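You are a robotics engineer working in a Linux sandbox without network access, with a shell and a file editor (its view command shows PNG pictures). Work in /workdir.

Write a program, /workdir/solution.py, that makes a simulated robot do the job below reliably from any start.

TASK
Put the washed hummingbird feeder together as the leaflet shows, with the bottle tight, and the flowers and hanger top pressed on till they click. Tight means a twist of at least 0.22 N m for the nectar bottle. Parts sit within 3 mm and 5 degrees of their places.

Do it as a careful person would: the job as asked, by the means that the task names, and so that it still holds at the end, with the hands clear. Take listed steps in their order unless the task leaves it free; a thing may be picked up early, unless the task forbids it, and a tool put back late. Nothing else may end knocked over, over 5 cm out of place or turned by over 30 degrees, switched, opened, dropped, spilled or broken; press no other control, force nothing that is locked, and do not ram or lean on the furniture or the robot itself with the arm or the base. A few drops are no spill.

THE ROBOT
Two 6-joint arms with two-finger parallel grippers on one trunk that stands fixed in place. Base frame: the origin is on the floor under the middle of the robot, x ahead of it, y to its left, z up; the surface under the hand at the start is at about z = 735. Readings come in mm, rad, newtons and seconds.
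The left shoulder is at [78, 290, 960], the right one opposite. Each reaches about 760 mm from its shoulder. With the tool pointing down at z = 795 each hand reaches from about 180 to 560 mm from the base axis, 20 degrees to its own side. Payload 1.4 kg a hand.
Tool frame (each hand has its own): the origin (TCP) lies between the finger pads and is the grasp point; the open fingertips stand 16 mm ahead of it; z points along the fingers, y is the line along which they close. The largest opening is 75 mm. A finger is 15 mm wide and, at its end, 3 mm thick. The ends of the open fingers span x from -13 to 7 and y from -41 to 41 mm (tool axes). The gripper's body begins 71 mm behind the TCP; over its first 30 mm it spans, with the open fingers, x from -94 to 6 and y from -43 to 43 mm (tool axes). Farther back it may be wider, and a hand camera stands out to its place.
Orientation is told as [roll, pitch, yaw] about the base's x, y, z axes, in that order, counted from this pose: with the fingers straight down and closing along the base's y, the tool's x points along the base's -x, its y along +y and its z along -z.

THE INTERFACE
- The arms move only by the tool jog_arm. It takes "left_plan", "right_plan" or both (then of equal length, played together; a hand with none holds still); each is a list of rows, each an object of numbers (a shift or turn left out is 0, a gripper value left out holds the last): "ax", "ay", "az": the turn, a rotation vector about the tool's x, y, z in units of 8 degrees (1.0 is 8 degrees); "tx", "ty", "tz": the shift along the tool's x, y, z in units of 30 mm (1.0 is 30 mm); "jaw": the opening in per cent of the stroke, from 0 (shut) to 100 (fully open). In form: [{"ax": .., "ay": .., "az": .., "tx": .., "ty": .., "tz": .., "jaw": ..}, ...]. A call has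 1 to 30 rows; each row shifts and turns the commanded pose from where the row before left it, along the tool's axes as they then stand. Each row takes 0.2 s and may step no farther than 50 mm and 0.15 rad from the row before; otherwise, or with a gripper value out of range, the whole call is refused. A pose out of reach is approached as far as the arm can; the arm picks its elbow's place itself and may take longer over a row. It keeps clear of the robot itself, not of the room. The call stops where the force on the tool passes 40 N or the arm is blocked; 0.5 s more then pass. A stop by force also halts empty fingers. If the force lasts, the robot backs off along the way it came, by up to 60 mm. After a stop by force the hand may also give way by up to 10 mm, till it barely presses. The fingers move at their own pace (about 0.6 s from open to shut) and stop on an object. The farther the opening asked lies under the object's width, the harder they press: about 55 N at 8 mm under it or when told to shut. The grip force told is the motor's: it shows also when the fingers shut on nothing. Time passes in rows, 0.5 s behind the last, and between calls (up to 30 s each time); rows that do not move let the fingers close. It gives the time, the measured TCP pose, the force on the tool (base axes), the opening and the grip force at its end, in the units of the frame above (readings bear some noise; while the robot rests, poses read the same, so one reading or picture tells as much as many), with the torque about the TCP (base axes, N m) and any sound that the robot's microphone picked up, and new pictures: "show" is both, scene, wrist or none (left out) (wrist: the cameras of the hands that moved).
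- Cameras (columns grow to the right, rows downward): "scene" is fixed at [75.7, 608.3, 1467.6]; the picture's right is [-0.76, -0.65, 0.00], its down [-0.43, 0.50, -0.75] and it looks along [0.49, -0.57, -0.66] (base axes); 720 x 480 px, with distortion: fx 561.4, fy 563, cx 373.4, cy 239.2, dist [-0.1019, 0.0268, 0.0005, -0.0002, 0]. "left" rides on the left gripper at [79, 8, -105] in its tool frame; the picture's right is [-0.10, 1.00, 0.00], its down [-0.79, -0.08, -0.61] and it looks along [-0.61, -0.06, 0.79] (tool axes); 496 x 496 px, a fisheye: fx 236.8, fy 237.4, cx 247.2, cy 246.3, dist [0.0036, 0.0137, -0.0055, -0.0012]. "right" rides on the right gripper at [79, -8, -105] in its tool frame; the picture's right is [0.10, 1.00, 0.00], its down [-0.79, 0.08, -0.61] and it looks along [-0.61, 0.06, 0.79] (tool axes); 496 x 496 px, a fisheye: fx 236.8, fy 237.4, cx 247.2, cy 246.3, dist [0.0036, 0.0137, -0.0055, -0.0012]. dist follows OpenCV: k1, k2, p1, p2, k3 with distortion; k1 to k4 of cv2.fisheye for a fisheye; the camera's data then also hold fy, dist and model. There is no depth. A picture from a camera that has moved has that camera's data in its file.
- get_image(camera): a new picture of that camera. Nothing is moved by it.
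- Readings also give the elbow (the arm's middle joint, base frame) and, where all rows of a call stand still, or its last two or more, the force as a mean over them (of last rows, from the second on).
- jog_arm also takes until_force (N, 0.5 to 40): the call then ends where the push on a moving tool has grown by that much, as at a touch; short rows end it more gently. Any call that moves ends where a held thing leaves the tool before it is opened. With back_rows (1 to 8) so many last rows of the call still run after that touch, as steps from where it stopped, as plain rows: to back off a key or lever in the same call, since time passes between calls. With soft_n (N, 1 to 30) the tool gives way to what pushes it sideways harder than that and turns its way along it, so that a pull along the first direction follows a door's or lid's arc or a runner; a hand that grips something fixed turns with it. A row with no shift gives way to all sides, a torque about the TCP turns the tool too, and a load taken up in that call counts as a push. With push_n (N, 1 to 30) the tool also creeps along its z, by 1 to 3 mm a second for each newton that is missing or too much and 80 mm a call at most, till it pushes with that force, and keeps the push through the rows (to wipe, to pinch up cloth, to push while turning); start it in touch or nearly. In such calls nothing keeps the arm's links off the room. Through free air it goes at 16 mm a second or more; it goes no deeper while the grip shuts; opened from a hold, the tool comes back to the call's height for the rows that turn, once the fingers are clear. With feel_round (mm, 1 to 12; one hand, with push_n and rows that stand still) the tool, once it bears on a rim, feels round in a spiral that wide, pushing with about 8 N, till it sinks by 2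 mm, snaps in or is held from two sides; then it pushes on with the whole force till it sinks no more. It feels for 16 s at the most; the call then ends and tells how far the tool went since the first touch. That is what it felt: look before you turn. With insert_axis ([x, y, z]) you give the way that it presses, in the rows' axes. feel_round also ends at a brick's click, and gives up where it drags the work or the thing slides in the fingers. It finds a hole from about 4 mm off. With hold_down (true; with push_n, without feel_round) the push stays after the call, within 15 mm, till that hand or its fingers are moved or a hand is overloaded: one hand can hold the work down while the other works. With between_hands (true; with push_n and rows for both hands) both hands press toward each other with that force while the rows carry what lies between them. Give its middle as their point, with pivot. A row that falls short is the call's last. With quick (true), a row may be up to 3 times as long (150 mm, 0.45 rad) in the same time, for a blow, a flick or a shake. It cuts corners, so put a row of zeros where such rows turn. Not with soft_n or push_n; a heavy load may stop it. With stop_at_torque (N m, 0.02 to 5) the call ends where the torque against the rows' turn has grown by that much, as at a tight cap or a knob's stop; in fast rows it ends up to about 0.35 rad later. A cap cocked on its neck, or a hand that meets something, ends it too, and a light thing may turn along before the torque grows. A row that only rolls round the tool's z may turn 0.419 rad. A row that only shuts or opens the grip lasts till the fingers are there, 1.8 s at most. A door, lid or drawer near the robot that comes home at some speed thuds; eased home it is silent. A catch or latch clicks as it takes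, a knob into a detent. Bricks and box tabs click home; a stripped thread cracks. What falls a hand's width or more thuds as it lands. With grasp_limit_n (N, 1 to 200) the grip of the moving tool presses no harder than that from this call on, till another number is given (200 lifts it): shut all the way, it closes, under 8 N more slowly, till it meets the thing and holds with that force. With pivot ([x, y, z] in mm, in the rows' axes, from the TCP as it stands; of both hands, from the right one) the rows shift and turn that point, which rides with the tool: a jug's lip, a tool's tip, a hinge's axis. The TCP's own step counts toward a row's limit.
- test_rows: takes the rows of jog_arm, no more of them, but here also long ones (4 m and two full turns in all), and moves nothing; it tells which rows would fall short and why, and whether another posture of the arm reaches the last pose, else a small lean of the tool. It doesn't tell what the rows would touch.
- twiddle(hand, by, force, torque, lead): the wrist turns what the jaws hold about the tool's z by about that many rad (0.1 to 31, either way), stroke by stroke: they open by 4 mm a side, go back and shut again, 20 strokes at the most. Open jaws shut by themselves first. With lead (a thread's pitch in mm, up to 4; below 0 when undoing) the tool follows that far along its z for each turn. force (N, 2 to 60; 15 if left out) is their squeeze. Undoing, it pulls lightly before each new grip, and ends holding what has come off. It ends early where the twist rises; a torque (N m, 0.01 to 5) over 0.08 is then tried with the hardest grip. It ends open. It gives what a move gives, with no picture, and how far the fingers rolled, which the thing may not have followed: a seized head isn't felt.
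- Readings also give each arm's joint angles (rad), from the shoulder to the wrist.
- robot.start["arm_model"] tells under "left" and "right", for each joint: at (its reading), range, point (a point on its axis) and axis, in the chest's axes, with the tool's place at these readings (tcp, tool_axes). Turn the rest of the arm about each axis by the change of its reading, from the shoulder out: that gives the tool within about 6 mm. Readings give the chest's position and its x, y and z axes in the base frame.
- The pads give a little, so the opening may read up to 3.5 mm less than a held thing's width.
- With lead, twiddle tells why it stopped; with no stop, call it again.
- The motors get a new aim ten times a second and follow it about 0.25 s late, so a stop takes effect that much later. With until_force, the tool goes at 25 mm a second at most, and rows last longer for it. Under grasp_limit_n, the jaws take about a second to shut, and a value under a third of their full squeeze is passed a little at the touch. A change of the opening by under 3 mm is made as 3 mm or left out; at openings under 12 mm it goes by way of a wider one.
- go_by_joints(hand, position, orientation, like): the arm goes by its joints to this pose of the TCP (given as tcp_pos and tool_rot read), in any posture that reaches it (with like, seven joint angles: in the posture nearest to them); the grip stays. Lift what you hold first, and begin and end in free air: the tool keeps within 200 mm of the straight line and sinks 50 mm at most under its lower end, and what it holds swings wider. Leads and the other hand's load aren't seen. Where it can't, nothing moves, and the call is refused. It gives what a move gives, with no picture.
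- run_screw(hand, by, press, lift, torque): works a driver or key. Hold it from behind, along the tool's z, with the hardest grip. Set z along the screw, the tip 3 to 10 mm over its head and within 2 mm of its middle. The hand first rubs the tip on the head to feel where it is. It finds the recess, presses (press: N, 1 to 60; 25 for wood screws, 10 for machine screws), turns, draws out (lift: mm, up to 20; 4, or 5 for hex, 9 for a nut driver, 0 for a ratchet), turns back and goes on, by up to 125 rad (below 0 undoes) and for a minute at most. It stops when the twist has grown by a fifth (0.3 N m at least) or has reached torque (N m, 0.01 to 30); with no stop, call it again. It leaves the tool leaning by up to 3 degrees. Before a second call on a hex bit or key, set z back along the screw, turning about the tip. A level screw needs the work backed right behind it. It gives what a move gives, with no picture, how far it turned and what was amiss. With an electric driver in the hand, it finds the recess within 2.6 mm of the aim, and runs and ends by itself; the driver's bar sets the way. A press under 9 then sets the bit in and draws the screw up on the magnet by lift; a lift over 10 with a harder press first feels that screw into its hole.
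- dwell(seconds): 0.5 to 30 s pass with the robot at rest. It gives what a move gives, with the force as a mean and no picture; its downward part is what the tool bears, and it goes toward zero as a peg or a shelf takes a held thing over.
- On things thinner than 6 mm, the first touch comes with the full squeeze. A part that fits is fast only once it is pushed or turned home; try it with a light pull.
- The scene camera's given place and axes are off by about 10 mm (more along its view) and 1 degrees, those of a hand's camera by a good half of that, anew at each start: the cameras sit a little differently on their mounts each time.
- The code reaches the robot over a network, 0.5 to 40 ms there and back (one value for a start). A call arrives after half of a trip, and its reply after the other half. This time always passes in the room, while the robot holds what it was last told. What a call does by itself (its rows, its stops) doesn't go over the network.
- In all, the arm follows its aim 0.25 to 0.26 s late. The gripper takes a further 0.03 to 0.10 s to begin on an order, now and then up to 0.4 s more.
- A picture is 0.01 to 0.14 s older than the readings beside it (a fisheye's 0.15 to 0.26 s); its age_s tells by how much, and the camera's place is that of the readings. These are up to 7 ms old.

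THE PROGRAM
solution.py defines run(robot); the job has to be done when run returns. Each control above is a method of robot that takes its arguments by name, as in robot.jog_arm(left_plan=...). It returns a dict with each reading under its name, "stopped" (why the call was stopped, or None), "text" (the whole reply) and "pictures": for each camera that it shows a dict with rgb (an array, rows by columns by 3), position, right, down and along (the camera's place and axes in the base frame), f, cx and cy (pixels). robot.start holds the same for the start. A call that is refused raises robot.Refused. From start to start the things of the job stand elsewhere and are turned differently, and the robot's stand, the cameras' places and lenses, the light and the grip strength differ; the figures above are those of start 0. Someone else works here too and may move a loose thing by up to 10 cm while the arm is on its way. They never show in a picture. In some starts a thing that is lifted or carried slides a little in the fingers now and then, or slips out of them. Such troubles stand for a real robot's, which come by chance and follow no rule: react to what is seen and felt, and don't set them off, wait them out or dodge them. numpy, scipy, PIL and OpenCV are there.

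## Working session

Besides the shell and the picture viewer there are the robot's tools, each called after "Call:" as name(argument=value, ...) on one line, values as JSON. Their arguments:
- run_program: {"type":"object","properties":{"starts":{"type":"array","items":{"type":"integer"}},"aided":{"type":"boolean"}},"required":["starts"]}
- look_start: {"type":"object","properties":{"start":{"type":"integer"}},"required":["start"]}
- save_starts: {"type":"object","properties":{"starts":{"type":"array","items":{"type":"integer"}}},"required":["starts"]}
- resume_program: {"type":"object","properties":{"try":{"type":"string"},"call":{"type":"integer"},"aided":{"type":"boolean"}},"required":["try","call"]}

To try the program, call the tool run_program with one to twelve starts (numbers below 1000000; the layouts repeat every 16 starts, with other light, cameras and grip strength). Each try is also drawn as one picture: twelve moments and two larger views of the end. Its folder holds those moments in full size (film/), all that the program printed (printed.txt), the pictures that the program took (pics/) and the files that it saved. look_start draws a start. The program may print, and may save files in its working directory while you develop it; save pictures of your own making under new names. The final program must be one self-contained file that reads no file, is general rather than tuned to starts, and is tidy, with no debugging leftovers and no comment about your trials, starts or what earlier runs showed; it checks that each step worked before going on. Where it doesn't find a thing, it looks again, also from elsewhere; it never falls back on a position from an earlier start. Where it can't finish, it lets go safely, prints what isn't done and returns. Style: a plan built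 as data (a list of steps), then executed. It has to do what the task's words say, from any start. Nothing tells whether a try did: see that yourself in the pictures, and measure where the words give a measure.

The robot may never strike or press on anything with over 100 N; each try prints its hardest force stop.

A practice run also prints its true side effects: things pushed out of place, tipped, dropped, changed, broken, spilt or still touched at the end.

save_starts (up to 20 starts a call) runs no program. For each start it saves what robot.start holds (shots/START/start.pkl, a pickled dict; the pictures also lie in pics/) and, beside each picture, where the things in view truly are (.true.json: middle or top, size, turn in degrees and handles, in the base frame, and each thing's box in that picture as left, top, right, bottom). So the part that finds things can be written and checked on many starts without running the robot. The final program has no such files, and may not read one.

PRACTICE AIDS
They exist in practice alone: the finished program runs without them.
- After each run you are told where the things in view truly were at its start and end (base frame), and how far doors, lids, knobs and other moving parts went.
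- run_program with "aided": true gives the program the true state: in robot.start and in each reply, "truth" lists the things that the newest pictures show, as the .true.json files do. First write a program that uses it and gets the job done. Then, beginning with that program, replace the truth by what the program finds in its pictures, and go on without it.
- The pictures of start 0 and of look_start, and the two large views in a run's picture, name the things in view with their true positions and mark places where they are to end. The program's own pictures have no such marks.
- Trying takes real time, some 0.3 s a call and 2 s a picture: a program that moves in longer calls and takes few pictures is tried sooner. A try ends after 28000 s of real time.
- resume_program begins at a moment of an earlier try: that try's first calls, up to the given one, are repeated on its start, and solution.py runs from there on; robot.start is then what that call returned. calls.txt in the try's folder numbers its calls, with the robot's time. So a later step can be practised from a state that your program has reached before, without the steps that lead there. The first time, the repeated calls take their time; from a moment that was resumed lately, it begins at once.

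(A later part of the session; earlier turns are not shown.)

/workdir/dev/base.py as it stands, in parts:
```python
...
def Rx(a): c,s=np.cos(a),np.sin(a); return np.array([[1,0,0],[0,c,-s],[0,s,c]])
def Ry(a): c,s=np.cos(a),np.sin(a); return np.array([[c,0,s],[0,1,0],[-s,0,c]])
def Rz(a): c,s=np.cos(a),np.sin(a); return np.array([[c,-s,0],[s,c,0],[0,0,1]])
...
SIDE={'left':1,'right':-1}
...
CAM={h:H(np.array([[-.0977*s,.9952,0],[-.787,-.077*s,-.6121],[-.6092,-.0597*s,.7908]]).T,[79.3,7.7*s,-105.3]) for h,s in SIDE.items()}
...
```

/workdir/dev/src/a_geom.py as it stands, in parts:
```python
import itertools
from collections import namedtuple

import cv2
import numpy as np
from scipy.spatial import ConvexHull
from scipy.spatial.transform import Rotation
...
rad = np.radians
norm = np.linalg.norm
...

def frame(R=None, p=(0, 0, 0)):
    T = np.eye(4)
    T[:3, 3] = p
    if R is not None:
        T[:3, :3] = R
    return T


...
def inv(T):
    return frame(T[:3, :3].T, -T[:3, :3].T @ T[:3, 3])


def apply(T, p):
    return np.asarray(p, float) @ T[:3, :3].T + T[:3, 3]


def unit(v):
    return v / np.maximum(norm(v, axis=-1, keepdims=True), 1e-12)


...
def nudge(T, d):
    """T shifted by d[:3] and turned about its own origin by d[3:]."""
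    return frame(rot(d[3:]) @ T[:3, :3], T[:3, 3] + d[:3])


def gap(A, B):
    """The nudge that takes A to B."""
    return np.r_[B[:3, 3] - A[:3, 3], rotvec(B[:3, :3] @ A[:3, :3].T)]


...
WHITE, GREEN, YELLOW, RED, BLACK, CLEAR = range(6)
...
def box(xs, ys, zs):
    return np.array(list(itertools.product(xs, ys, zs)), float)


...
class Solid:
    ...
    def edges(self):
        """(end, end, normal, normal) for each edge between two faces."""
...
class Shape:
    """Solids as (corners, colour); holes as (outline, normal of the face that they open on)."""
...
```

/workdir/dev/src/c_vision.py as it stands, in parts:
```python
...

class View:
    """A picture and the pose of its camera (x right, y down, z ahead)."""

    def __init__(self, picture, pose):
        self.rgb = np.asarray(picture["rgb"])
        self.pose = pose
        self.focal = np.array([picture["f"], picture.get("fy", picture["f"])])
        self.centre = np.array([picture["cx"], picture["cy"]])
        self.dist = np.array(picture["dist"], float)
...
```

Call:
run_program(starts=[0], aided=true)

```text
start 0: the program ran to its end; ended at 237 s after 290 calls; force stops 0; side effects: none; picture: runs/007_start0/film.png
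truly, at the start (base frame, mm): nectar dish middle [613.0, -9.0, 773.0], turned 98.0 degrees; feeder cover middle [640.0, 235.0, 758.0], turned -90.0 degrees; perch middle [518.0, 305.0, 754.0], turned 180.0 degrees; perch middle [366.0, 256.0, 742.0], turned -111.0 degrees; perch middle [577.0, 127.0, 754.0], turned -78.0 degrees; perch middle [431.0, 265.0, 754.0], turned -18.0 degrees; perch middle [498.0, 375.0, 747.0], turned -30.0 degrees; perch middle [353.0, -66.0, 742.0], turned 100.0 degrees; feeding flower middle [515.0, -201.0, 755.0], turned -163.0 degrees; feeding flower middle [477.0, -289.0, 755.0], turned 21.0 degrees; feeding flower middle [498.0, -393.0, 743.0], turned 173.0 degrees; feeding flower middle [601.0, -395.0, 743.0], turned 34.0 degrees; feeding flower middle [391.0, -262.0, 743.0], turned -143.0 degrees; feeding flower middle [517.0, -337.0, 755.0], turned -179.0 degrees; nectar bottle middle [655.0, -200.0, 814.0], turned -90.0 degrees; hanger top middle [602.0, -273.0, 769.0], turned -9.0 degrees
truly, at the end (base frame, mm): nectar dish middle [613.0, -9.0, 773.0], turned 98.0 degrees; feeder cover middle [640.0, 235.0, 758.0], turned -90.0 degrees; perch middle [518.0, 305.0, 754.0], turned 180.0 degrees; perch middle [366.0, 256.0, 742.0], turned -111.0 degrees; perch middle [577.0, 127.0, 754.0], turned -78.0 degrees; perch middle [431.0, 265.0, 754.0], turned -18.0 degrees; perch middle [498.0, 375.0, 747.0], turned -30.0 degrees; perch middle [353.0, -66.0, 742.0], turned 100.0 degrees; feeding flower middle [515.0, -201.0, 755.0], turned -163.0 degrees; feeding flower middle [477.0, -289.0, 755.0], turned 21.0 degrees; feeding flower middle [498.0, -393.0, 743.0], turned 173.0 degrees; feeding flower middle [601.0, -395.0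, 743.0], turned 34.0 degrees; feeding flower middle [391.0, -262.0, 743.0], turned -143.0 degrees; feeding flower middle [517.0, -337.0, 755.0], turned -179.0 degrees; nectar bottle middle [655.0, -200.0, 814.0], turned -90.0 degrees; hanger top middle [602.0, -273.0, 769.0], turned -9.0 degrees
7 -12:-4.1 -16:-14.2 -20:-15.8 -24:-21.0 -28:-21.3 -32:-30.9 -28:-29.8 -24:-22.4 -20:-22.6 -16:-22.7 -12:-16.6 -8:-10.1 -4:-11.1 0:-4.9
approach 1 [-0.1 -1.3  0.8] [ 3.64 -0.97 -1.55  1.03  2.82  1.5 ]
approach 1 [ 1.1 -2.   3.3] [ 4.65 -3.95 -6.46  4.18  6.57  8.6 ]
approach 1 [-0.1 -1.5  1.8] [ 3.43 -2.5  -3.49  4.43  1.58  3.12]
approach 1 [ 0.7 -1.2  3.6] [ 3.94 -6.07 -4.61  5.4   6.2   1.66]
approach 1 [ 1.2 -1.3  3.1] [ 4.21 -4.1  -5.35  3.42  9.37  8.21]
approach 2 [ 0.5 -1.1  2.8] [ 4.79 -3.92 -5.13  6.    9.28  4.31]
approach 2 [ 0.7 -1.3  2.4] [ 3.12 -4.01 -2.62  1.19  3.71  2.72]
approach 2 [ 0.9 -2.4  3.4] [ 6.56 -4.77 -5.3   2.95  8.31  5.78]
approach 2 [ 0.6 -1.3  2.2] [ 5.28 -2.26 -5.18  4.47 10.33  6.56]
approach 2 [-0.8 -1.7  1.1] [ 7.18 -2.8   0.05  1.7   9.31  4.72]
dither [-0.1  0.3 -0.5] [ 1.61  2.05 -1.8   2.44  5.71 -0.21]
dither [ 0.4  0.3 -0.4] [-0.82  2.47 -2.61  1.46 -0.25 -2.46]
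dither [1.4 0.3 0.7] [-1.26  0.23 -2.5  -1.36  0.87 -3.  ]
dither [-0.2 -0.3 -0.7] [ 1.32  2.   -0.51 -0.1   0.81 -2.33]
dither [-0.2  0.7 -1.6] [-0.29  5.06 -2.61  3.05  2.56 -0.05]
integr [2.2, 0.8, 2.3, 1.8, 2.0, 1.6, 0.8, 0.7] [ 1.1 -0.5  0.1] [-0.86  2.64 -4.28 -0.22 -3.07 -2.58] 201.3
integr [3.7, 1.6, 2.3, 0.9, 1.3, 0.4, 0.3, 0.6] [0.5 0.1 0.3] [-0.71  1.11 -3.24  2.45 -0.29 -0.57] 208.3
integr [1.6, 1.2, 0.9, 1.2, 1.5, 0.5, 0.9, 0.4] [-0.1  0.1 -0.7] [-0.92  0.91  1.57 -2.29 -2.38 -0.77] 215.3
integr [0.9, 0.6, 1.0, 1.0, 0.6, 0.7, 0.6, 2.1] [0.9 0.2 0.4] [-2.11  1.93 -5.01  3.24 -2.88 -1.84] 222.3
integr [1.6, 0.2, 1.4, 0.4, 1.0, 1.9, 1.5, 1.7] [-0.6  1.8 -1.1] [-3.29  1.32  1.31  2.69 -0.43 -0.05] 229.4
integr [4.8, 0.5, 0.2, 0.5, 0.5, 0.7, 0.6, 0.4] [-0.3  0.1 -0.1] [ -0.56  -4.88  10.   -10.92  -1.85  -0.61] 236.6
t: 236.6
left_tcp_pos: [469.7, 120.1, 829.9]
left_tool_rot: [-0.002, -0.442, -0.349]
left_ft_force: [-0.7, 0.6, 0.7]
left_moment: [-0.01, 0.02, -0.01]
left_width: 75.0
left_grip_force: 0.0
left_joint angles: [0.417, 0.564, 0.0, 1.73, 0.408, 1.599, 0.063]
left_elbow: [207.1, 234.8, 1183.1]
right_tcp_pos: [280.7, -419.5, 979.1]
right_tool_rot: [-0.003, -0.002, 0.0]
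right_ft_force: [-0.4, -0.4, -0.2]
right_moment: [0.01, -0.03, -0.02]
right_width: 75.0
right_grip_force: 0.1
right_joint angles: [-0.422, 0.068, 0.0, 1.759, 1.312, 1.574, -0.422]
right_elbow: [94.0, -315.1, 1223.0]
left joints allow a turn about the tool's z of: [2.094, -1.92]
chest position: [0.0, 0.0, 960.1]
chest axes: [[1.0, 0.0, 0.0], [0.0, 1.0, 0.0], [0.0, 0.0, 1.0]]
```

```bash
cd /workdir && head -6 runs/007_start0/printed.txt; head -5 runs/007_start0/calls.txt | cut -c1-300
```

```text
joint 0 0:6.3 2:6.5 4:6.5 6:7.7 8:11.1 10:9.5 12:10.0 14:11.9 16:12.3 14:12.0 12:8.2 10:8.7 8:6.5 6:6.1 4:6.7 2:6.8 0:4.3 -2:1.4 -4:-0.3 -6:-2.3 -8:-2.7 -10:-5.8 -12:-10.4 -14:-10.0 -16:-13.6 -14:-12.4 -12:-11.7 -10:-8.3 -8:-8.6 -6:-5.9 -4:-6.1 -2:-3.9 0:-0.7
joint 1 0:-1.0 2:-1.2 4:-1.2 6:1.4 8:2.0 10:2.5 12:7.1 14:6.5 16:5.7 14:7.5 12:6.8 10:7.6 8:7.5 6:7.4 4:7.8 2:7.7 0:5.6 -2:3.7 -4:3.7 -6:4.0 -8:-4.3 -10:-4.2 -12:-4.7 -14:-3.3 -16:-6.5 -14:-6.1 -12:-5.8 -10:-7.1 -8:-6.3 -6:-6.1 -4:-5.7 -2:-5.3 0:-5.2
joint 2 0:4.1 2:4.6 4:4.0 6:2.6 8:3.7 10:12.7 12:13.1 14:11.7 16:14.9 14:12.1 12:13.2 10:12.9 8:6.9 6:6.8 4:5.5 2:-3.0 0:-4.2 -2:-6.4 -4:-8.6 -6:-11.7 -8:-10.9 -10:-10.2 -12:-11.1 -14:-19.9 -16:-18.3 -14:-18.5 -12:-17.8 -10:-13.8 -8:-6.6 -6:-1.3 -4:-1.0 -2:0.0 0:2.7
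joint 3 0:-6.9 4:6.3 8:4.1 12:5.4 16:12.5 20:10.4 24:31.7 28:30.1 32:29.0 28:31.4 24:33.8 20:26.7 16:13.7 12:14.7 8:7.2 4:9.2 0:0.3 -4:-0.1 -8:3.3 -12:-3.4 -16:-16.1 -20:-16.5 -24:-15.9 -28:-32.4 -32:-28.7 -28:-30.0 -24:-20.1 -20:-18.4 -16:-20.7 -12:-12.4 -8:-14.3 -4:-2.8 0:-0.8
joint 4 0:2.2 4:2.8 8:11.9 12:11.4 16:11.0 20:17.5 24:17.3 28:26.6 32:31.0 28:30.3 24:28.5 20:24.2 16:24.5 12:17.0 8:15.6 4:4.5 0:7.1 -4:3.1 -8:3.1 -12:-5.5 -16:-13.0 -20:-12.6 -24:-20.7 -28:-23.7 -32:-24.1 -28:-23.7 -24:-23.6 -20:-23.4 -16:-18.5 -12:-8.5 -8:-11.8 -4:-12.6 0:0.6
joint 5 0:1.1 4:0.3 8:6.3 12:6.6 16:13.2 20:11.6 24:18.6 28:25.2 32:25.3 28:25.3 24:23.6 20:23.6 16:17.7 12:17.7 8:11.0 4:11.0 0:5.2 -4:-2.8 -8:-2.7 -12:-4.1 -16:-14.2 -20:-15.8 -24:-21.0 -28:-21.3 -32:-30.9 -28:-29.8 -24:-22.4 -20:-22.6 -16:-22.7 -12:-16.6 -8:-10.1 -4:-11.1 0:-4.9
1 0.9 s jog_arm
2 3.2 s jog_arm
3 3.9 s jog_arm
4 4.6 s jog_arm
5 5.3 s jog_arm
```

```bash
cd /workdir && python tmp/cal2.py 2>&1 | grep -A2 "mode 1"; python - <<'E'
import pickle,numpy as np
for i in range(16):
    s=pickle.load(open(f'shots/{i}/start.pkl','rb'))
    print(i,s['chest position'],s['left_tcp_pos'],s['right_tcp_pos'],np.round(s['left_tool_rot'],2),np.round(s['right_tool_rot'],2),np.round(s['pictures']['scene']['position']))
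print(s.keys()); print(s['pictures']['left'].keys())
E
```

```text
006_start9 left 36 mode 1 rms [1.06 1.11 0.63 0.17 0.19 0.16] 
   off [-0.2  -0.57  0.07  4.72 -0.54  0.25] mount [ 4.36  0.36 -8.24  0.15  0.39 -0.48] dish [-19.79   0.44   1.02  -0.06   0.58   0.23] 
   comp [-0.    0.06  0.04  0.45  1.14  2.25] lash [ 0. -0.  0. -0.  0. -0.]
--
006_start9 right 44 mode 1 rms [0.68 1.29 0.53 0.1  0.13 0.15] 
   off [ 0.75 -0.85  0.41  1.07  2.3   1.1 ] mount [-0.09  0.66  4.8  -0.54  0.05 -0.3 ] dish [-6.87 -1.49 -0.59 -0.01  0.58  0.03] 
   comp [0.   0.06 0.   0.33 0.2  1.87] lash [-0. -0. -0. -0.  0.  0.]
--
006_start14 left 12 mode 1 rms [0.97 1.17 0.46 0.1  0.13 0.18] 
   off [-1.51 -0.26  0.31  2.8  -3.19  1.  ] mount [-4.78 -1.63  3.8  -0.13  0.02  1.9 ] dish [-8.96 -0.3  -0.24 -0.07  0.11  0.48] 
   comp [-0.    0.03 -0.08  0.9   1.05  1.57] lash [-0. -0. -0. -0.  0.  0.]
--
006_start14 right 21 mode 1 rms [0.72 1.07 0.51 0.15 0.16 0.15] 
   off [-0.01 -0.72  0.44  0.42  0.7   2.35] mount [-2.19  2.16 -2.38  0.16 -0.23 -2.01] dish [-1.91 -1.17  0.12  0.25  0.42 -0.  ] 
   comp [-0.    0.06 -0.05  0.38 -0.05  2.42] lash [ 0.  0.  0.  0.  0. -0.]
0 [0.0, 0.0, 960.1] [298.2, 145.0, 968.0] [252.6, -475.5, 966.3] [ 0.    0.02 -0.  ] [-0.02  0.   -0.  ] [  76.  608. 1468.]
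1 [0.2, -0.2, 959.9] [268.3, 453.4, 1007.3] [292.8, -160.6, 1022.5] [ 0.02 -0.    0.  ] [0. 0. 0.] [ 182. -806. 1398.]
2 [-0.0, -0.1, 960.1] [298.4, 152.8, 968.5] [298.2, -145.2, 997.0] [ 0. -0.  0.] [-0.01  0.02  0.  ] [ 113. -912. 1684.]
3 [-0.2, -0.0, 959.9] [292.4, 417.5, 965.7] [323.7, -225.9, 966.8] [ 0.01 -0.    0.  ] [0.01 0.   0.  ] [ -46. -917. 1682.]
4 [-0.1, -0.1, 960.0] [304.2, 139.2, 968.1] [265.2, -457.3, 1020.0] [ 0. -0. -0.] [-0.02 -0.   -0.  ] [ 286.  770. 1595.]
5 [0.0, -0.1, 960.0] [320.1, 93.4, 967.4] [255.3, -472.0, 968.5] [-0.  0.  0.] [-0.02  0.   -0.  ] [  22. 1007. 1555.]
6 [-0.2, -0.0, 959.9] [303.8, 136.2, 968.3] [306.8, -129.2, 967.3] [-0.  0. -0.] [0. 0. 0.] [ 319. -721. 1441.]
7 [-0.0, -0.0, 960.3] [321.3, 92.2, 966.6] [298.1, -151.6, 966.9] [0. 0. 0.] [ 0.01 -0.   -0.  ] [ 246.  691. 1573.]
8 [0.1, 0.0, 959.9] [306.3, 129.6, 999.2] [302.4, -141.1, 966.8] [-0.  0. -0.] [0. 0. 0.] [ -19.  944. 1626.]
9 [-0.0, -0.1, 960.0] [323.9, 84.0, 968.6] [345.3, -191.5, 966.5] [-0.01 -0.01 -0.  ] [ 0.  0. -0.] [ 142. -685. 1479.]
10 [-0.2, -0.1, 959.9] [360.7, 221.8, 967.0] [286.4, -421.9, 963.0] [-0.  0.  0.] [-0.01  0.    0.  ] [  36.  855. 1498.]
11 [0.2, -0.0, 959.9] [305.6, 132.9, 968.2] [342.4, -197.4, 967.5] [-0.  0. -0.] [ 0.  0. -0.] [ 109.  630. 1386.]
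12 [-0.1, 0.0, 959.9] [301.2, 146.4, 968.3] [271.6, -454.5, 966.6] [ 0. -0. -0.] [-0.01  0.   -0.  ] [ -16.  914. 1743.]
13 [0.1, -0.1, 960.0] [308.8, 125.2, 968.2] [310.6, -121.2, 968.0] [-0.01  0.   -0.  ] [0. 0. 0.] [  54.  910. 1787.]
14 [0.1, -0.0, 960.0] [247.2, 480.4, 990.9] [313.0, -114.8, 966.8] [0.02 0.   0.  ] [0. 0. 0.] [  64. -536. 1976.]
15 [-0.0, 0.1, 960.1] [321.2, 96.3, 966.5] [299.8, -147.1, 966.7] [ 0.01 -0.    0.  ] [ 0.  0. -0.] [ -35. -581. 1907.]
dict_keys(['stopped', 'text', 't', 'left_tcp_pos', 'left_tool_rot', 'left_ft_force', 'left_moment', 'left_width', 'left_grip_force', 'left_joint angles', 'left_elbow', 'right_tcp_pos', 'right_tool_rot', 'right_ft_force', 'right_moment', 'right_width', 'right_grip_force', 'right_joint angles', 'right_elbow', 'chest position', 'chest axes', 'pictures', 'arm_model'])
dict_keys(['position', 'right', 'down', 'along', 'f', 'cx', 'cy', 'fy', 'dist', 'model', 'age_s', 'rgb'])
```

```bash
cd /workdir && cat tmp/cal1.py dev/dimfit.py; cat > tmp/cal3.py <<'E'
import sys; sys.path[:0]=['/workdir/dev']
from dbg import *
from a_geom import *
import base
from base import Rx,Ry,Rz,SIDE,CAM
from scipy.optimize import least_squares
np.set_printoptions(linewidth=200,suppress=True,precision=2)
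def chain(q,h,L=np.zeros(4)):
    s=SIDE[h]; P=[];A=[]
    p=np.array([60,s*300,960.]); P.append(p); A.append(-s*Z)
    R=Rz(-s*q[0]); p=p+R@[20.4+L[3],0,0]; P.append(p); A.append(R@Y)
    R=R@Ry(q[1]); p=p+R@[0,0,264+L[0]]; P.append(p); A.append(R@Y)
    R=R@Ry(q[2]); p=p+R@[-59.9,0,245+L[1]]; P.append(p); A.append(R@Y)
    R=R@Ry(q[3]); p=p+R@[0.4,0,74.5+L[2]]; P.append(p); A.append(-s*R@X)
    R=R@Rx(-s*(q[4]-np.pi/2)); P.append(p); A.append(-s*R@Z)
    R=R@Rz(-s*q[5])
    return np.array(P),np.array(A),frame(R,p+R@[44,0,165.7])
def torque(q,h):
    P,A,T=chain(q,h)
    ms=[(1.47,(P[1]+P[2])/2,1),(.98,(P[2]+P[3])/2,2),(.47,(P[3]+P[4])/2,3),(.4,P[4],4),(.7,apply(T,[-30,0,-90]),5)]
    return np.array([sum(m*9.81*np.cross((c-P[j])/1000,-Z)@A[j] for m,c,k in ms if k>=j) for j in range(6)])
for run in ['006_start9','006_start14']:
  O=pickle.load(open(f'tmp/cal_{run}.pkl','rb'))
  for h in SIDE:
    obs=[o for o in O if o['h']==h and o['score']>.4]
    for o in obs: o['tau']=torque(o['q'],h)
    def res(x,mode):
        r=[]
        for o in obs:
            dq=rad(x[:6])+rad(x[12:18])*o['tau']+(rad(x[18:24])*o['q'] if 'gain' in mode else 0)
            C=chain(o['q']+dq,h,x[30:34]*('len' in mode))[2]@nudge(CAM[h],np.r_[x[6:9],rad(x[9:12])])
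            rel=inv(o['true2'])@o['dish']
            if 'scale' in mode: rel[:3,3]*=1+x[34]/100
            g=gap(nudge(o['dish'],np.r_[x[24:27],rad(x[27:30])]*('shift' in mode)),C@rel)
            r.append(np.r_[g[:3],np.degrees(g[3:])*3])
        return np.r_[np.ravel(r),x[:12]*.1,x[12:24]*.1,x[24:27]*.1,x[27:30]*3,x[30:]*.1]
    print(run,h,len(obs))
    for mode in ('','shift','len','scale','gain','len scale','gain scale','shift scale','shift len scale gain'):
        s=least_squares(res,np.zeros(35),args=(mode,),loss='soft_l1'); r=s.fun[:-35].reshape(-1,6)/[1,1,1,3,3,3]; x=s.x
        print(f'  {mode:22s} {s.cost:5.0f}',r.std(0),'off',x[:6].round(1),'mnt',x[6:9].round(1),'sh',x[24:27].round(1),'len',x[30:].round(1),'g',x[18:24].round(1))
E
python tmp/cal3.py
```

```text
import sys; sys.path[:0]=['/workdir/dev']
from dimfit import *
from b_parts import *
import base
run=sys.argv[1]; out=[]
d0=pickle.load(open(f'runs/{run}/log000.pkl','rb'))
dishT=truepose([t for t in d0['truth'] if t['name']=='nectar dish'][0])
items=[(SHAPES[KIND[t['name']]],inv(dishT)@truepose(t)) for t in d0['truth'] if t['tilt']==0 and t['name'] in('nectar dish','feeder cover','perch')]
comp=compose(items)
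for f in sorted(glob.glob(f'runs/{run}/log*.pkl')):
    d=pickle.load(open(f,'rb'))
    if d['tag']!='cal': continue
    h,p=list(d['pictures'].items())[0]; v=View(p,campose(p))
    cov=spread(12,4)
    F=multi(v,SHAPES['dish'],dishT,cov,12)
    F2=fit_shape([v],comp,dishT,cov,start=F.pose,search=False)
    out.append(dict(h=h,q=base.joints(d,h),tool=base.pose(d,h),cam=v.pose,true=dishT@inv(F.pose)@v.pose,true2=dishT@inv(F2.pose)@v.pose,score=F.score,n=F.count,cov=F.cov,dish=dishT,fit=F.pose,f=f))
    g=gap(v.pose,out[-1]['true'])
    if len(out)%6==0: print(h,round(F.score,2),F.count,round(F2.score,2),g[:3].round(1),np.degrees(g[3:]).round(1),gap(F.pose,F2.pose)[:3].round(1),np.degrees(gap(F.pose,F2.pose)[3:]).round(1))
pickle.dump(out,open(f'tmp/cal_{run}.pkl','wb'))
from dbg import *
from c_vision import *
from scipy.spatial import cKDTree
def dimfit(f,D,obs,fixed=(),iters=6,blur0=1.5,sig=2.0,verbose=True):
    """obs: list of [view,pose,cov]; refines dims D and poses"""
    rng=np.random.default_rng(0)
    D={k:v+(0 if k in fixed else rng.normal()*1e-2) for k,v in D.items()}; keys=[k for k in D if k not in fixed]; D0=dict(D)
    for it in range(iters):
        sh=f(D); key=lambda s:np.c_[s.edges['p'],(s.edges['n1']+s.edges['n2'])]
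        dP=[]
        for k in keys:
            s2=f({**D,k:D[k]+1e-4}); d,j=cKDTree(key(s2)).query(key(sh))
            dP.append(np.where((d<2e-3)[:,None],(s2.edges['p'][j]-sh.edges['p'])/1e-4,0))
        dP=np.stack(dP,-1); n=len(keys)
        A=np.eye(n)/sig**2; b=-np.array([D[k]-D0[k] for k in keys])/sig**2; blur=max(.6,blur0*.75**it); sc=[]
        for ob in obs:
            v,T,cov=ob[:3]
            F=fit_shape([v],sh,T,cov,start=ob[3] if len(ob)>3 else None,search=False); ob[3:]=[F.pose]; sc.append(F.score)
            o=Outline(v,sh,F.pose,1500); off=np.arange(-5,5.1,.5); place,mass=find_peaks(o.evidence(off),off)
            like=mass*np.exp(-.5*(place/blur/1.5)**2); best=like.argmax(1); r=np.arange(len(best)); w=like[r,best]; t=place[r,best]
            Jd=np.einsum('ni,ij,njk->nk',o.J[:,:3],F.pose[:3,:3],dP[o.index]); W=np.linalg.inv(cov)
            w=w/.49; App=(o.J.T*w)@o.J+W; Apd=(o.J.T*w)@Jd; bp=(o.J.T*w)@t-W@gap(T,F.pose)
            A+=(Jd.T*w)@Jd-Apd.T@np.linalg.solve(App,Apd); b+=(Jd.T*w)@t-Apd.T@np.linalg.solve(App,bp)
        s=np.linalg.solve(A,b)
        for k,x in zip(keys,s): D[k]+=x
    sd=np.sqrt(np.diag(np.linalg.inv(A)))
    if verbose: print('scores',np.round(sc,2)); print({k:f'{D[k]:.2f}~{x:.2f}' for k,x in zip(keys,sd)})
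    return D
def multi(v,sh,T,cov,n=12,seed=0):
    rng=np.random.default_rng(seed)
    fs=[fit_shape([v],sh,T,cov,start=nudge(T,rng.multivariate_normal(np.zeros(6),cov)*(k>0))) for k in range(n)]
    return max(fs,key=lambda f:f.score)
006_start9 left 36
                           212 [1.47 3.58 1.8  0.45 0.42 0.24] off [-1.   2.4 -3.4  4.6 -0.4 -0.5] mnt [ 3.9  0.6 -1. ] sh [0. 0. 0.] len [0. 0. 0. 0. 0.] g [0. 0. 0. 0. 0. 0.]
  shift                     49 [1.07 1.1  0.62 0.16 0.2  0.16] off [-0.  -0.8  0.2  4.8 -0.5  0.2] mnt [ 4.3  0.4 -8.9] sh [-21.2  -0.9   2.5] len [0. 0. 0. 0. 0.] g [-0. -0. -0.  0.  0. -0.]
  len                      176 [1.35 3.43 1.66 0.27 0.37 0.23] off [-1.   0.1 -0.5  4.4 -0.4 -0.7] mnt [5.1 0.9 2.6] sh [-0.  0. -0.] len [-1.4  1.7 -9.5 11.6  0. ] g [ 0. -0.  0.  0. -0.  0.]
  scale                    154 [1.49 2.01 1.52 0.4  0.35 0.23] off [-1.   2.3 -2.2  4.7 -0.4 -0.5] mnt [ 6.1  0.8 -9.4] sh [0. 0. 0.] len [0.  0.  0.  0.  2.3] g [0. 0. 0. 0. 0. 0.]
  gain                     152 [1.4  1.88 1.39 0.4  0.39 0.42] off [-0.3  3.1 -3.9  4.1  1.1 -0.2] mnt [ 4.2  0.5 -5.8] sh [0. 0. 0.] len [0. 0. 0. 0. 0.] g [-1.4 -0.8  0.1  0.4 -0.9 -0.2]
  len scale                111 [1.31 1.28 1.15 0.26 0.26 0.18] off [-1.  -0.  -1.2  5.2 -0.4 -0.5] mnt [ 8.   0.9 -9.6] sh [-0. -0. -0.] len [ 6.8  5.8  2.9 -1.5  3. ] g [-0.  0.  0. -0. -0.  0.]
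  gain scale               123 [1.28 1.43 1.44 0.31 0.31 0.21] off [-1.   0.7 -6.5  4.6 -1.1 -0.4] mnt [  7.2   0.8 -10.7] sh [0. 0. 0.] len [0. 0. 0. 0. 3.] g [-0.1  0.8  1.7  1.3  0.5 -0.1]
  shift scale               48 [1.04 1.12 0.64 0.17 0.18 0.16] off [-0.  -0.5  0.1  4.7 -0.5  0.2] mnt [ 4.7  0.4 -9.3] sh [-19.6  -1.6   1.5] len [0.  0.  0.  0.  0.4] g [ 0.  0. -0.  0. -0. -0.]
  shift len scale gain      44 [0.93 1.12 0.61 0.17 0.16 0.15] off [ 0.1  0.3 -0.6  4.2  0.1  0.3] mnt [  3.8   0.3 -10.1] sh [-22.1  -0.5   0.7] len [-1.6 -0.2  2.1 -2.8 -0.2] g [-0.2  0.7  0.1  0.2 -0.4 -0.1]
006_start9 right 44
                            85 [0.8  2.04 0.78 0.19 0.16 0.17] off [ 0.6  0.1 -0.4  0.8  2.4  1. ] mnt [-0.   0.6  7.2] sh [0. 0. 0.] len [0. 0. 0. 0. 0.] g [0. 0. 0. 0. 0. 0.]
  shift                     45 [0.69 1.28 0.53 0.1  0.13 0.15] off [ 0.7 -0.8  0.4  1.   2.3  1.1] mnt [-0.1  0.7  4.8] sh [-6.9 -2.1 -1.4] len [0. 0. 0. 0. 0.] g [-0. -0. -0.  0. -0.  0.]
  len                       81 [0.76 2.06 0.74 0.18 0.14 0.17] off [ 0.6 -0.7 -0.3  1.   2.4  1. ] mnt [-0.1  0.6  7.2] sh [-0. -0.  0.] len [ 0.7  2.8  0.4 -0.7  0. ] g [-0. -0. -0.  0.  0.  0.]
  scale                     65 [0.91 1.4  0.72 0.19 0.16 0.17] off [ 0.6 -0.1 -0.   0.9  2.3  0.9] mnt [0.8 0.5 4.6] sh [0. 0. 0.] len [0.  0.  0.  0.  0.9] g [-0.  0.  0.  0.  0.  0.]
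  gain                      63 [0.7  1.48 0.69 0.2  0.16 0.18] off [ 0.8  0.4 -1.3  0.7  3.6  1.1] mnt [-0.2  0.7  6.2] sh [0. 0. 0.] len [0. 0. 0. 0. 0.] g [-0.5  0.2  0.2  0.1 -0.8 -0. ]
  len scale                 54 [0.67 1.35 0.67 0.17 0.13 0.16] off [ 0.6 -0.8 -0.1  1.1  2.4  1. ] mnt [1.3 0.6 3.8] sh [-0.  0.  0.] len [ 3.   3.4  2.5 -3.2  1.1] g [-0. -0. -0.  0. -0.  0.]
  gain scale                55 [0.69 1.35 0.65 0.18 0.15 0.15] off [ 0.6 -0.6 -1.9  0.8  2.7  1. ] mnt [1.  0.5 4.7] sh [0. 0. 0.] len [0. 0. 0. 0. 1.] g [-0.1  0.5  0.7  0.5 -0.2  0. ]
  shift scale               45 [0.7  1.27 0.53 0.1  0.13 0.15] off [ 0.7 -0.7  0.4  1.   2.3  1.1] mnt [0.1 0.6 4.8] sh [-6.4 -1.8 -2. ] len [-0.   0.   0.   0.   0.1] g [-0.  0. -0.  0.  0.  0.]
  shift len scale gain      43 [0.66 1.24 0.52 0.1  0.12 0.15] off [ 0.8 -0.6 -0.3  0.4  2.3  1.1] mnt [-0.6  0.7  4.2] sh [-8.7 -3.2 -1.7] len [-3.  -2.8 -0.2  1.9 -0.5] g [-0.2  0.4  0.4  0.4 -0.  -0. ]
006_start14 left 12
                            32 [1.23 2.09 0.4  0.28 0.31 0.24] off [-1.9  1.3 -1.5  3.1 -3.3  0.4] mnt [-4.3 -1.4  6.7] sh [0. 0. 0.] len [0. 0. 0. 0. 0.] g [0. 0. 0. 0. 0. 0.]
  shift                     14 [0.9  1.04 0.51 0.08 0.14 0.16] off [-1.  -0.7  0.8  2.8 -3.2  1. ] mnt [-5.  -1.6  2.6] sh [-13.9  -3.7  -1. ] len [0. 0. 0. 0. 0.] g [ 0.  0. -0.  0. -0. -0.]
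  len                       26 [1.05 2.07 0.37 0.19 0.24 0.22] off [-1.9 -1.   0.3  2.8 -3.3  0.2] mnt [-4.3 -1.2  7.2] sh [ 0. -0. -0.] len [ 0.6  1.9 -2.2  6.8  0. ] g [ 0. -0.  0.  0.  0.  0.]
  scale                     31 [1.27 2.03 0.48 0.27 0.3  0.23] off [-1.9  1.2 -1.1  3.2 -3.3  0.4] mnt [-4.1 -1.4  5.5] sh [0. 0. 0.] len [0.  0.  0.  0.  0.6] g [0. 0. 0. 0. 0. 0.]
  gain                      27 [1.16 1.47 0.42 0.23 0.27 0.31] off [-1.6  2.  -4.4  2.2 -3.8  0.5] mnt [-4.8 -1.4  3.6] sh [0. 0. 0.] len [0. 0. 0. 0. 0.] g [-0.7  1.   0.8  1.   0.3 -0.4]
  len scale                 22 [0.79 1.59 0.58 0.15 0.23 0.21] off [-1.8 -1.5  0.6  3.4 -3.2  0.2] mnt [-2.3 -1.   1.7] sh [-0.  0.  0.] len [ 6.5  5.7  2.9 -1.2  2.6] g [-0.  0. -0.  0.  0.  0.]
  gain scale                25 [1.09 1.37 0.63 0.22 0.24 0.23] off [-2.1 -1.3 -6.2  2.9 -4.7  0.3] mnt [-1.9 -1.1  2.1] sh [0. 0. 0.] len [0.  0.  0.  0.  3.1] g [ 0.8  1.8  2.3  1.6  0.9 -0.3]
  shift scale               14 [0.85 1.   0.58 0.09 0.13 0.16] off [-1.  -0.5  1.   2.7 -3.2  1. ] mnt [-4.7 -1.6  2.1] sh [-13.3  -3.9  -2.3] len [0.  0.  0.  0.  0.5] g [-0. -0.  0.  0.  0. -0.]
  shift len scale gain      10 [0.41 1.01 0.54 0.07 0.11 0.14] off [-1.1 -0.2 -3.6  3.2 -2.8  1.1] mnt [-3.  -1.5  0.1] sh [-10.   -5.3  -4.5] len [ 1.   0.7  4.2 -1.2  2.3] g [ 0.2  2.5  0.9  0.1 -0.3 -0.2]
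006_start14 right 21
                            28 [0.82 1.19 0.75 0.15 0.19 0.16] off [ 0.1 -0.6  0.1  0.1  0.9  2.4] mnt [-2.4  2.3 -1.7] sh [0. 0. 0.] len [0. 0. 0. 0. 0.] g [0. 0. 0. 0. 0. 0.]
  shift                     22 [0.7  1.03 0.53 0.15 0.17 0.15] off [-0.  -1.1  0.7  0.6  0.7  2.4] mnt [-2.2  2.2 -2.8] sh [-3.1 -1.9  0.7] len [0. 0. 0. 0. 0.] g [ 0. -0. -0.  0. -0. -0.]
  len                       27 [0.73 1.22 0.72 0.15 0.19 0.16] off [ 0.1 -2.1  1.2  0.1  0.9  2.6] mnt [-2.3  2.4 -2.2] sh [0. 0. 0.] len [-0.4  0.8  3.5  1.3  0. ] g [ 0. -0.  0. -0.  0.  0.]
  scale                     28 [0.83 1.06 0.78 0.15 0.19 0.16] off [ 0.1 -0.8  0.4  0.1  0.9  2.4] mnt [-2.1  2.3 -2.4] sh [0. 0. 0.] len [0.  0.  0.  0.  0.4] g [0. 0. 0. 0. 0. 0.]
  gain                      26 [0.65 1.07 0.86 0.13 0.19 0.15] off [ 0.3 -1.5  0.5 -0.6  2.1  2.4] mnt [-2.6  2.3 -1.9] sh [0. 0. 0.] len [0. 0. 0. 0. 0.] g [-0.3 -0.6  0.3  0.6 -0.7  0. ]
  len scale                 26 [0.73 1.09 0.74 0.15 0.19 0.15] off [ 0.1 -2.3  1.4  0.2  0.9  2.6] mnt [-1.8  2.4 -3.2] sh [-0. -0. -0.] len [0.3 0.9 4.4 0.4 0.5] g [-0. -0. -0.  0. -0.  0.]
  gain scale                26 [0.66 1.06 0.86 0.13 0.19 0.15] off [ 0.2 -1.7  0.6 -0.5  2.   2.4] mnt [-2.4  2.2 -2. ] sh [0. 0. 0.] len [0.  0.  0.  0.  0.2] g [-0.2 -0.6  0.4  0.6 -0.7  0. ]
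  shift scale               22 [0.71 1.02 0.53 0.15 0.17 0.15] off [-0.  -1.   0.7  0.5  0.7  2.4] mnt [-2.1  2.2 -2.8] sh [-2.8 -1.7  0.5] len [0.  0.  0.  0.  0.1] g [-0. -0. -0. -0. -0.  0.]
  shift len scale gain      20 [0.56 1.01 0.63 0.13 0.16 0.14] off [ 0.1 -1.9  2.6  0.1  1.5  2.4] mnt [-2.5  2.2 -2.9] sh [-2.3 -1.3  1.2] len [ 0.5 -0.4  1.7  0.2 -0.1] g [-0.2 -1.1 -0.2  0.1 -0.5  0.1]
```

```bash
cd /workdir
cat > dev/src/d_arm.py <<'E'
from c_vision import *  # dev
# ---------------------------------------------------------------------------
# The arms
# ---------------------------------------------------------------------------

AXES = (2, 1, 1, 1, 0, 2)
LINKS = np.array([[20.4, 0, 0], [0, 0, 264], [-59.9, 0, 245], [0.4, 0, 74.5], [0, 0, 0], [44, 0, 165.7]])
MASSES = np.array([0, 1.47, 0.98, 0.47, 0.4, 0.7])
FOREARM, STRAIGHT = norm(LINKS[2]), np.arctan2(59.9, 245)
LOWEST = np.array([-2.5, -1.53, STRAIGHT + 0.1, -1.53, -1.53, -2.05])
HIGHEST = np.array([2.5, 2.05, 3.05, 1.53, 1.53, 2.05])
DOWN = np.diag([-1.0, 1, -1])
WIDEST = 75.0

# What parts the true arm from its readings: joint offsets, the joints' give per N m, a shift of the shoulder.
USUAL_FLAWS = np.r_[np.zeros(6), rad([0, 0.06, 0.01, 0.4, 0.5, 2.0]), np.zeros(3)]
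FLAW_SPREAD = np.r_[rad([2, 1.5, 1.5, 4, 4, 4]), rad([0.01, 0.02, 0.03, 0.15, 0.5, 0.5]), 15, 15, 15]


def about(axis, a):
    """Rotations about a coordinate axis by an array of angles."""
    i, j = (axis + 1) % 3, (axis + 2) % 3
    R = np.zeros(np.shape(a) + (3, 3))
    R[..., axis, axis] = 1
    R[..., i, i] = R[..., j, j] = np.cos(a)
    R[..., j, i], R[..., i, j] = np.sin(a), -np.sin(a)
    return R


def forward(q):
    """The tool's pose from the shoulder, and the torque of the arm's weight on each joint."""
    R, p, points, axes = np.eye(3), np.zeros(q.shape[:-1] + (3,)), [], []
    for k, axis in enumerate(AXES):
        R = R @ about(axis, q[..., k])
        points.append(p)
        axes.append(R[..., axis])
        p = p + R @ LINKS[k]
    middles = [(a + b) / 2 for a, b in zip(points, points[1:])] + [p + R @ [-30, 0, -90]]
    levers = [sum(MASSES[m] * (middles[m] - points[k]) for m in range(k, 6)) for k in range(6)]
    return frame(R, p), np.stack([(np.cross(r, -0.00981 * Z) * a).sum(-1) for r, a in zip(levers, axes)], -1)


def inverse(T):
    """Joint angles for tool poses; the elbow comes out straight where they are out of reach."""
    wrist = T[..., :3, 3] - T[..., :3, :3] @ LINKS[5]
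    yaw = np.arctan2(wrist[..., 1], wrist[..., 0])
    M = about(2, -yaw) @ T[..., :3, :3]
    pitch = np.arctan2(M[..., 0, 2], M[..., 2, 2]) % (2 * np.pi)
    w = (about(2, -yaw) @ wrist[..., None])[..., 0] - about(1, pitch) @ LINKS[3] - LINKS[0]
    upper = LINKS[1, 2]
    bend = np.arccos(np.clip(((w * w).sum(-1) - upper ** 2 - FOREARM ** 2) / (2 * upper * FOREARM), -1, 1))
    lift = np.arctan2(w[..., 0], w[..., 2]) - np.arctan2(FOREARM * np.sin(bend), upper + FOREARM * np.cos(bend))
    return np.stack([yaw, lift, bend + STRAIGHT, pitch - lift - bend - STRAIGHT,
                     -np.arcsin(np.clip(M[..., 1, 2], -1, 1)), np.arctan2(M[..., 1, 0], M[..., 1, 1])], -1)


def leeway(q):
    """How far joint angles stay from their nearest limit (rad)."""
    return np.minimum(q - LOWEST, HIGHEST - q).min(-1)


def upright(azimuth, lean, roll=0.0):
    """A tool orientation: fingers leaning from straight down toward an azimuth, rolled about themselves."""
    return about(2, azimuth) @ about(1, -lean) @ DOWN @ about(2, roll)


# The hand in the tool's frame. Finger sections: z, back face x, thickness.
FINGER = [(16, -4.3, 2.5), (6, -16.1, 4.3), (-5, -25.5, 5.7), (-20, -37.6, 10.3), (-36, -50.5, 17), (-52, -67.3, 23.2)]
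TIP = 16.0


@lru_cache(None)
def make_hand(width):
    cuts = [box((back, 6 + 0.02 * (TIP - z)), (width / 2 + 0.04 * (TIP - z), width / 2 + thick), (z,)) for z, back, thick in FINGER]
    solids = [np.vstack(pair) * [1, s, 1] for pair in zip(cuts, cuts[1:]) for s in (1, -1)]
    half = max(43, width / 2 + 24)
    hand = Shape([(s, BLACK) for s in solids + [box((-94, 7), (-half, half), (-100, -62))]], step=1.0, seam=0.15)
    hand.edges = hand.edges[hand.edges["p"][:, 2] > -45]
    return hand


class Arm:
    """One arm: its readings, where its hand truly is, and its moves. Poses are the true tool's."""

    def __init__(self, robot, name):
        self.robot, self.name = robot, name
        self.side = 1 if name == "left" else -1
        self.root = np.add(robot.start["chest position"], (60, 300 * self.side, 0))
        self.flaws = USUAL_FLAWS
        self.held = None
        self.read(robot.start)
        self.mount = inv(shift(self.root) @ self.reading) @ camera_pose(robot.start["pictures"][name])

    def read(self, reply):
        R = Rotation.from_euler("xyz", reply[self.name + "_tool_rot"]).as_matrix() @ DOWN
        self.reading = frame(R, reply[self.name + "_tcp_pos"] - self.root)
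        self.q = inverse(self.reading)
        self.width = reply[self.name + "_width"]
        self.force = np.array(reply[self.name + "_ft_force"])
        self.reply = reply
        return reply

    def tool(self, q, flaws=None):
        flaws = self.flaws if flaws is None else flaws
        return shift(self.root + flaws[12:]) @ forward(q + flaws[:6] + flaws[6:12] * forward(q)[1])[0]

    def joints(self, T):
        """The readings at which the tool truly has these poses; past a limit where it cannot."""
        true = inverse(shift(-self.root - self.flaws[12:]) @ T)
        q = true - self.flaws[:6] - self.flaws[6:12] * forward(true)[1]
        q[..., 2] = np.where(true[..., 2] < LOWEST[2], STRAIGHT, q[..., 2])
        return q

    @property
    def pose(self):
        return self.tool(self.q)

    def jog(self, rows, **options):
        reply = self.read(self.robot.jog_arm(**{self.name + "_plan": rows}, **options))
        trace(self, rows, options, reply)  # dev
        return reply

    def follow(self, path, **options):
        """Moves through joint angles, counted from where the arm is read to be."""
        poses = [self.reading, *forward(np.asarray(path))[0]]
        rows = [row(inv(a) @ b) for a, b in zip(poses, poses[1:])]
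        for first in range(0, len(rows), 30):
            reply = self.jog(rows[first:first + 30], **options)
            if reply["stopped"]:
                break
        return reply

    def glide(self, goal, pace=15.0, **options):
        """Moves in a straight line, pace millimetres a row."""
        return self.follow(self.joints(line(self.pose, goal, pace)), **options)

    def settle(self, goal, within=0.8, tries=8):
        """Corrects for the joints' friction until the tool rests at the goal."""
        for _ in range(tries):
            miss = gap(self.pose, goal)
            if norm(miss * [1, 1, 0.7, 30, 30, 30]) < within:
                return True
            if self.glide(nudge(self.pose, 0.8 * miss))["stopped"]:
                break
        return False

    def jaws(self, width, **options):
        return self.jog([{"jaw": float(np.clip(100 * width / WIDEST, 0, 100))}, {}, {}], **options)

    def look(self):
        picture = self.jog([{}, {}], show="wrist")["pictures"][self.name]
        view = View(picture, self.pose @ self.mount)
        view.screens.append((make_hand(round(self.width)), self.pose, 1.0))
        return view


def row(step):
    turned, shifted = np.degrees(rotvec(step)) / 8, step[:3, 3] / 30
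    return dict(zip(("ax", "ay", "az", "tx", "ty", "tz"), map(float, (*turned, *shifted))))


def line(start, goal, pace):
    whole = gap(start, goal)
    n = int(max(norm(whole[:3]) / pace, norm(whole[3:]) / (0.006 * pace))) + 1
    return np.array([nudge(start, whole * k / n) for k in range(1, n + 1)])


def sweep(a, b):
    """Joint angles from a to b, in steps that one row can take."""
    for n in itertools.count(1):
        path = np.linspace(a, b, n + 1)
        T = forward(path)[0]
        steps = inv(T[:-1]) @ T[1:]
        if norm(steps[:, :3, 3], axis=1).max() < 35 and norm(rotvec(steps), axis=1).max() < 0.13:
            return path[1:]


def trace(*args): pass  # dev
E
python - <<'E'
import re
p='/workdir/dev/src/a_geom.py'; s=open(p).read()
s=s.replace("from collections import namedtuple\n","from collections import namedtuple\nfrom functools import lru_cache\n").replace("from scipy.spatial import ConvexHull","from scipy.optimize import least_squares\nfrom scipy.spatial import ConvexHull")
a=s.index("def frame("); b=s.index("def unit(")
s=s[:a]+'''def frame(R=np.eye(3), p=(0, 0, 0)):
    T = np.zeros(np.broadcast_shapes(np.shape(R)[:-2], np.shape(p)[:-1]) + (4, 4))
    T[..., :3, :3], T[..., :3, 3], T[..., 3, 3] = R, p, 1
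    return T


def shift(*p):
    return frame(p=p[0] if len(p) == 1 else p)


def rot(v):
    return Rotation.from_rotvec(np.array(v, float)).as_matrix()


def turn(v):
    return frame(rot(v))


def rotvec(R):
    return Rotation.from_matrix(R[..., :3, :3]).as_rotvec()


def inv(T):
    back = np.swapaxes(T[..., :3, :3], -1, -2)
    return frame(back, -(back @ T[..., :3, 3:])[..., 0])


def apply(T, p):
    """Points moved by one frame, or by each of several."""
    return np.asarray(p, float) @ np.swapaxes(T[..., :3, :3], -1, -2) + (T[:3, 3] if T.ndim == 2 else T[:, None, :3, 3])


'''+s[b:]
s=s.replace("return np.r_[B[:3, 3] - A[:3, 3], rotvec(B[:3, :3] @ A[:3, :3].T)]","return np.concatenate([B[..., :3, 3] - A[..., :3, 3], rotvec(B @ inv(A))], -1)")
open(p,'w').write(s)
p='/workdir/dev/src/c_vision.py'; s=open(p).read()
s=s.replace('''class View:''','''def camera_pose(picture):
    axes = np.array([picture["right"], picture["down"], picture["along"]]).T
    return frame(rot(rotvec(axes)), picture["position"])


class View:''')
open(p,'w').write(s)
E
cat > tmp/t1.py <<'E'
import sys; sys.path[:0]=['/workdir/dev']
from dbg import *
from d_arm import *
import base
np.set_printoptions(linewidth=200,suppress=True,precision=3)
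class R: pass
for i in range(3):
  r=R(); r.start=pickle.load(open(f'shots/{i}/start.pkl','rb'))
  for h in ('left','right'):
    a=Arm(r,h); print(a.q,r.start[h+'_joint angles'],gap(a.mount,base.CAM[h]),gap(a.tool(a.joints(a.pose)),a.pose))
print(forward(a.q)[1], forward(np.array([a.q,a.q]))[1])
E
python tmp/t1.py
```

```text
[-0.501  0.207  1.648  1.304  0.004 -0.499] [0.501, 0.206, 0.0, 1.648, 1.306, 1.567, 0.499] [ 0.087  0.129 -0.168  0.001  0.001 -0.001] [ 0.016 -0.01  -0.016 -0.    -0.     0.   ]
[-0.631  0.079  1.799  1.255  0.013 -0.629] [-0.63, 0.079, 0.0, 1.798, 1.255, 1.585, -0.63] [-0.288  0.05   0.29  -0.001  0.     0.   ] [ 0.013 -0.011 -0.012 -0.    -0.     0.   ]
[ 0.54   0.083  1.63   1.419 -0.014  0.538] [-0.539, 0.084, 0.0, 1.63, 1.419, 1.585, -0.538] [ 0.016  0.154 -0.234  0.001 -0.001 -0.   ] [ 0.015  0.01  -0.013  0.    -0.    -0.   ]
[ 0.465  0.154  1.489  1.496 -0.004  0.465] [0.464, 0.154, 0.0, 1.491, 1.496, 1.566, 0.463] [-0.1   -0.128  0.339  0.001 -0.002  0.001] [ 0.018  0.01  -0.016  0.    -0.    -0.   ]
[-0.483  0.174  1.681  1.284 -0.005 -0.483] [0.483, 0.175, 0.0, 1.681, 1.285, 1.576, 0.483] [-0.176 -0.415 -0.225 -0.001 -0.     0.   ] [ 0.016 -0.009 -0.015 -0.    -0.     0.   ]
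[ 0.501  0.209  1.53   1.421 -0.002  0.499] [0.501, 0.209, 0.0, 1.529, 1.422, 1.569, 0.499] [-0.021  0.484  0.212 -0.001 -0.    -0.001] [ 0.017  0.01  -0.017  0.    -0.    -0.   ]
[ 0.     6.732  4.967 -0.117  0.047  0.001] [[ 0.     6.732  4.967 -0.117  0.047  0.001]
 [ 0.     6.732  4.967 -0.117  0.047  0.001]]
```

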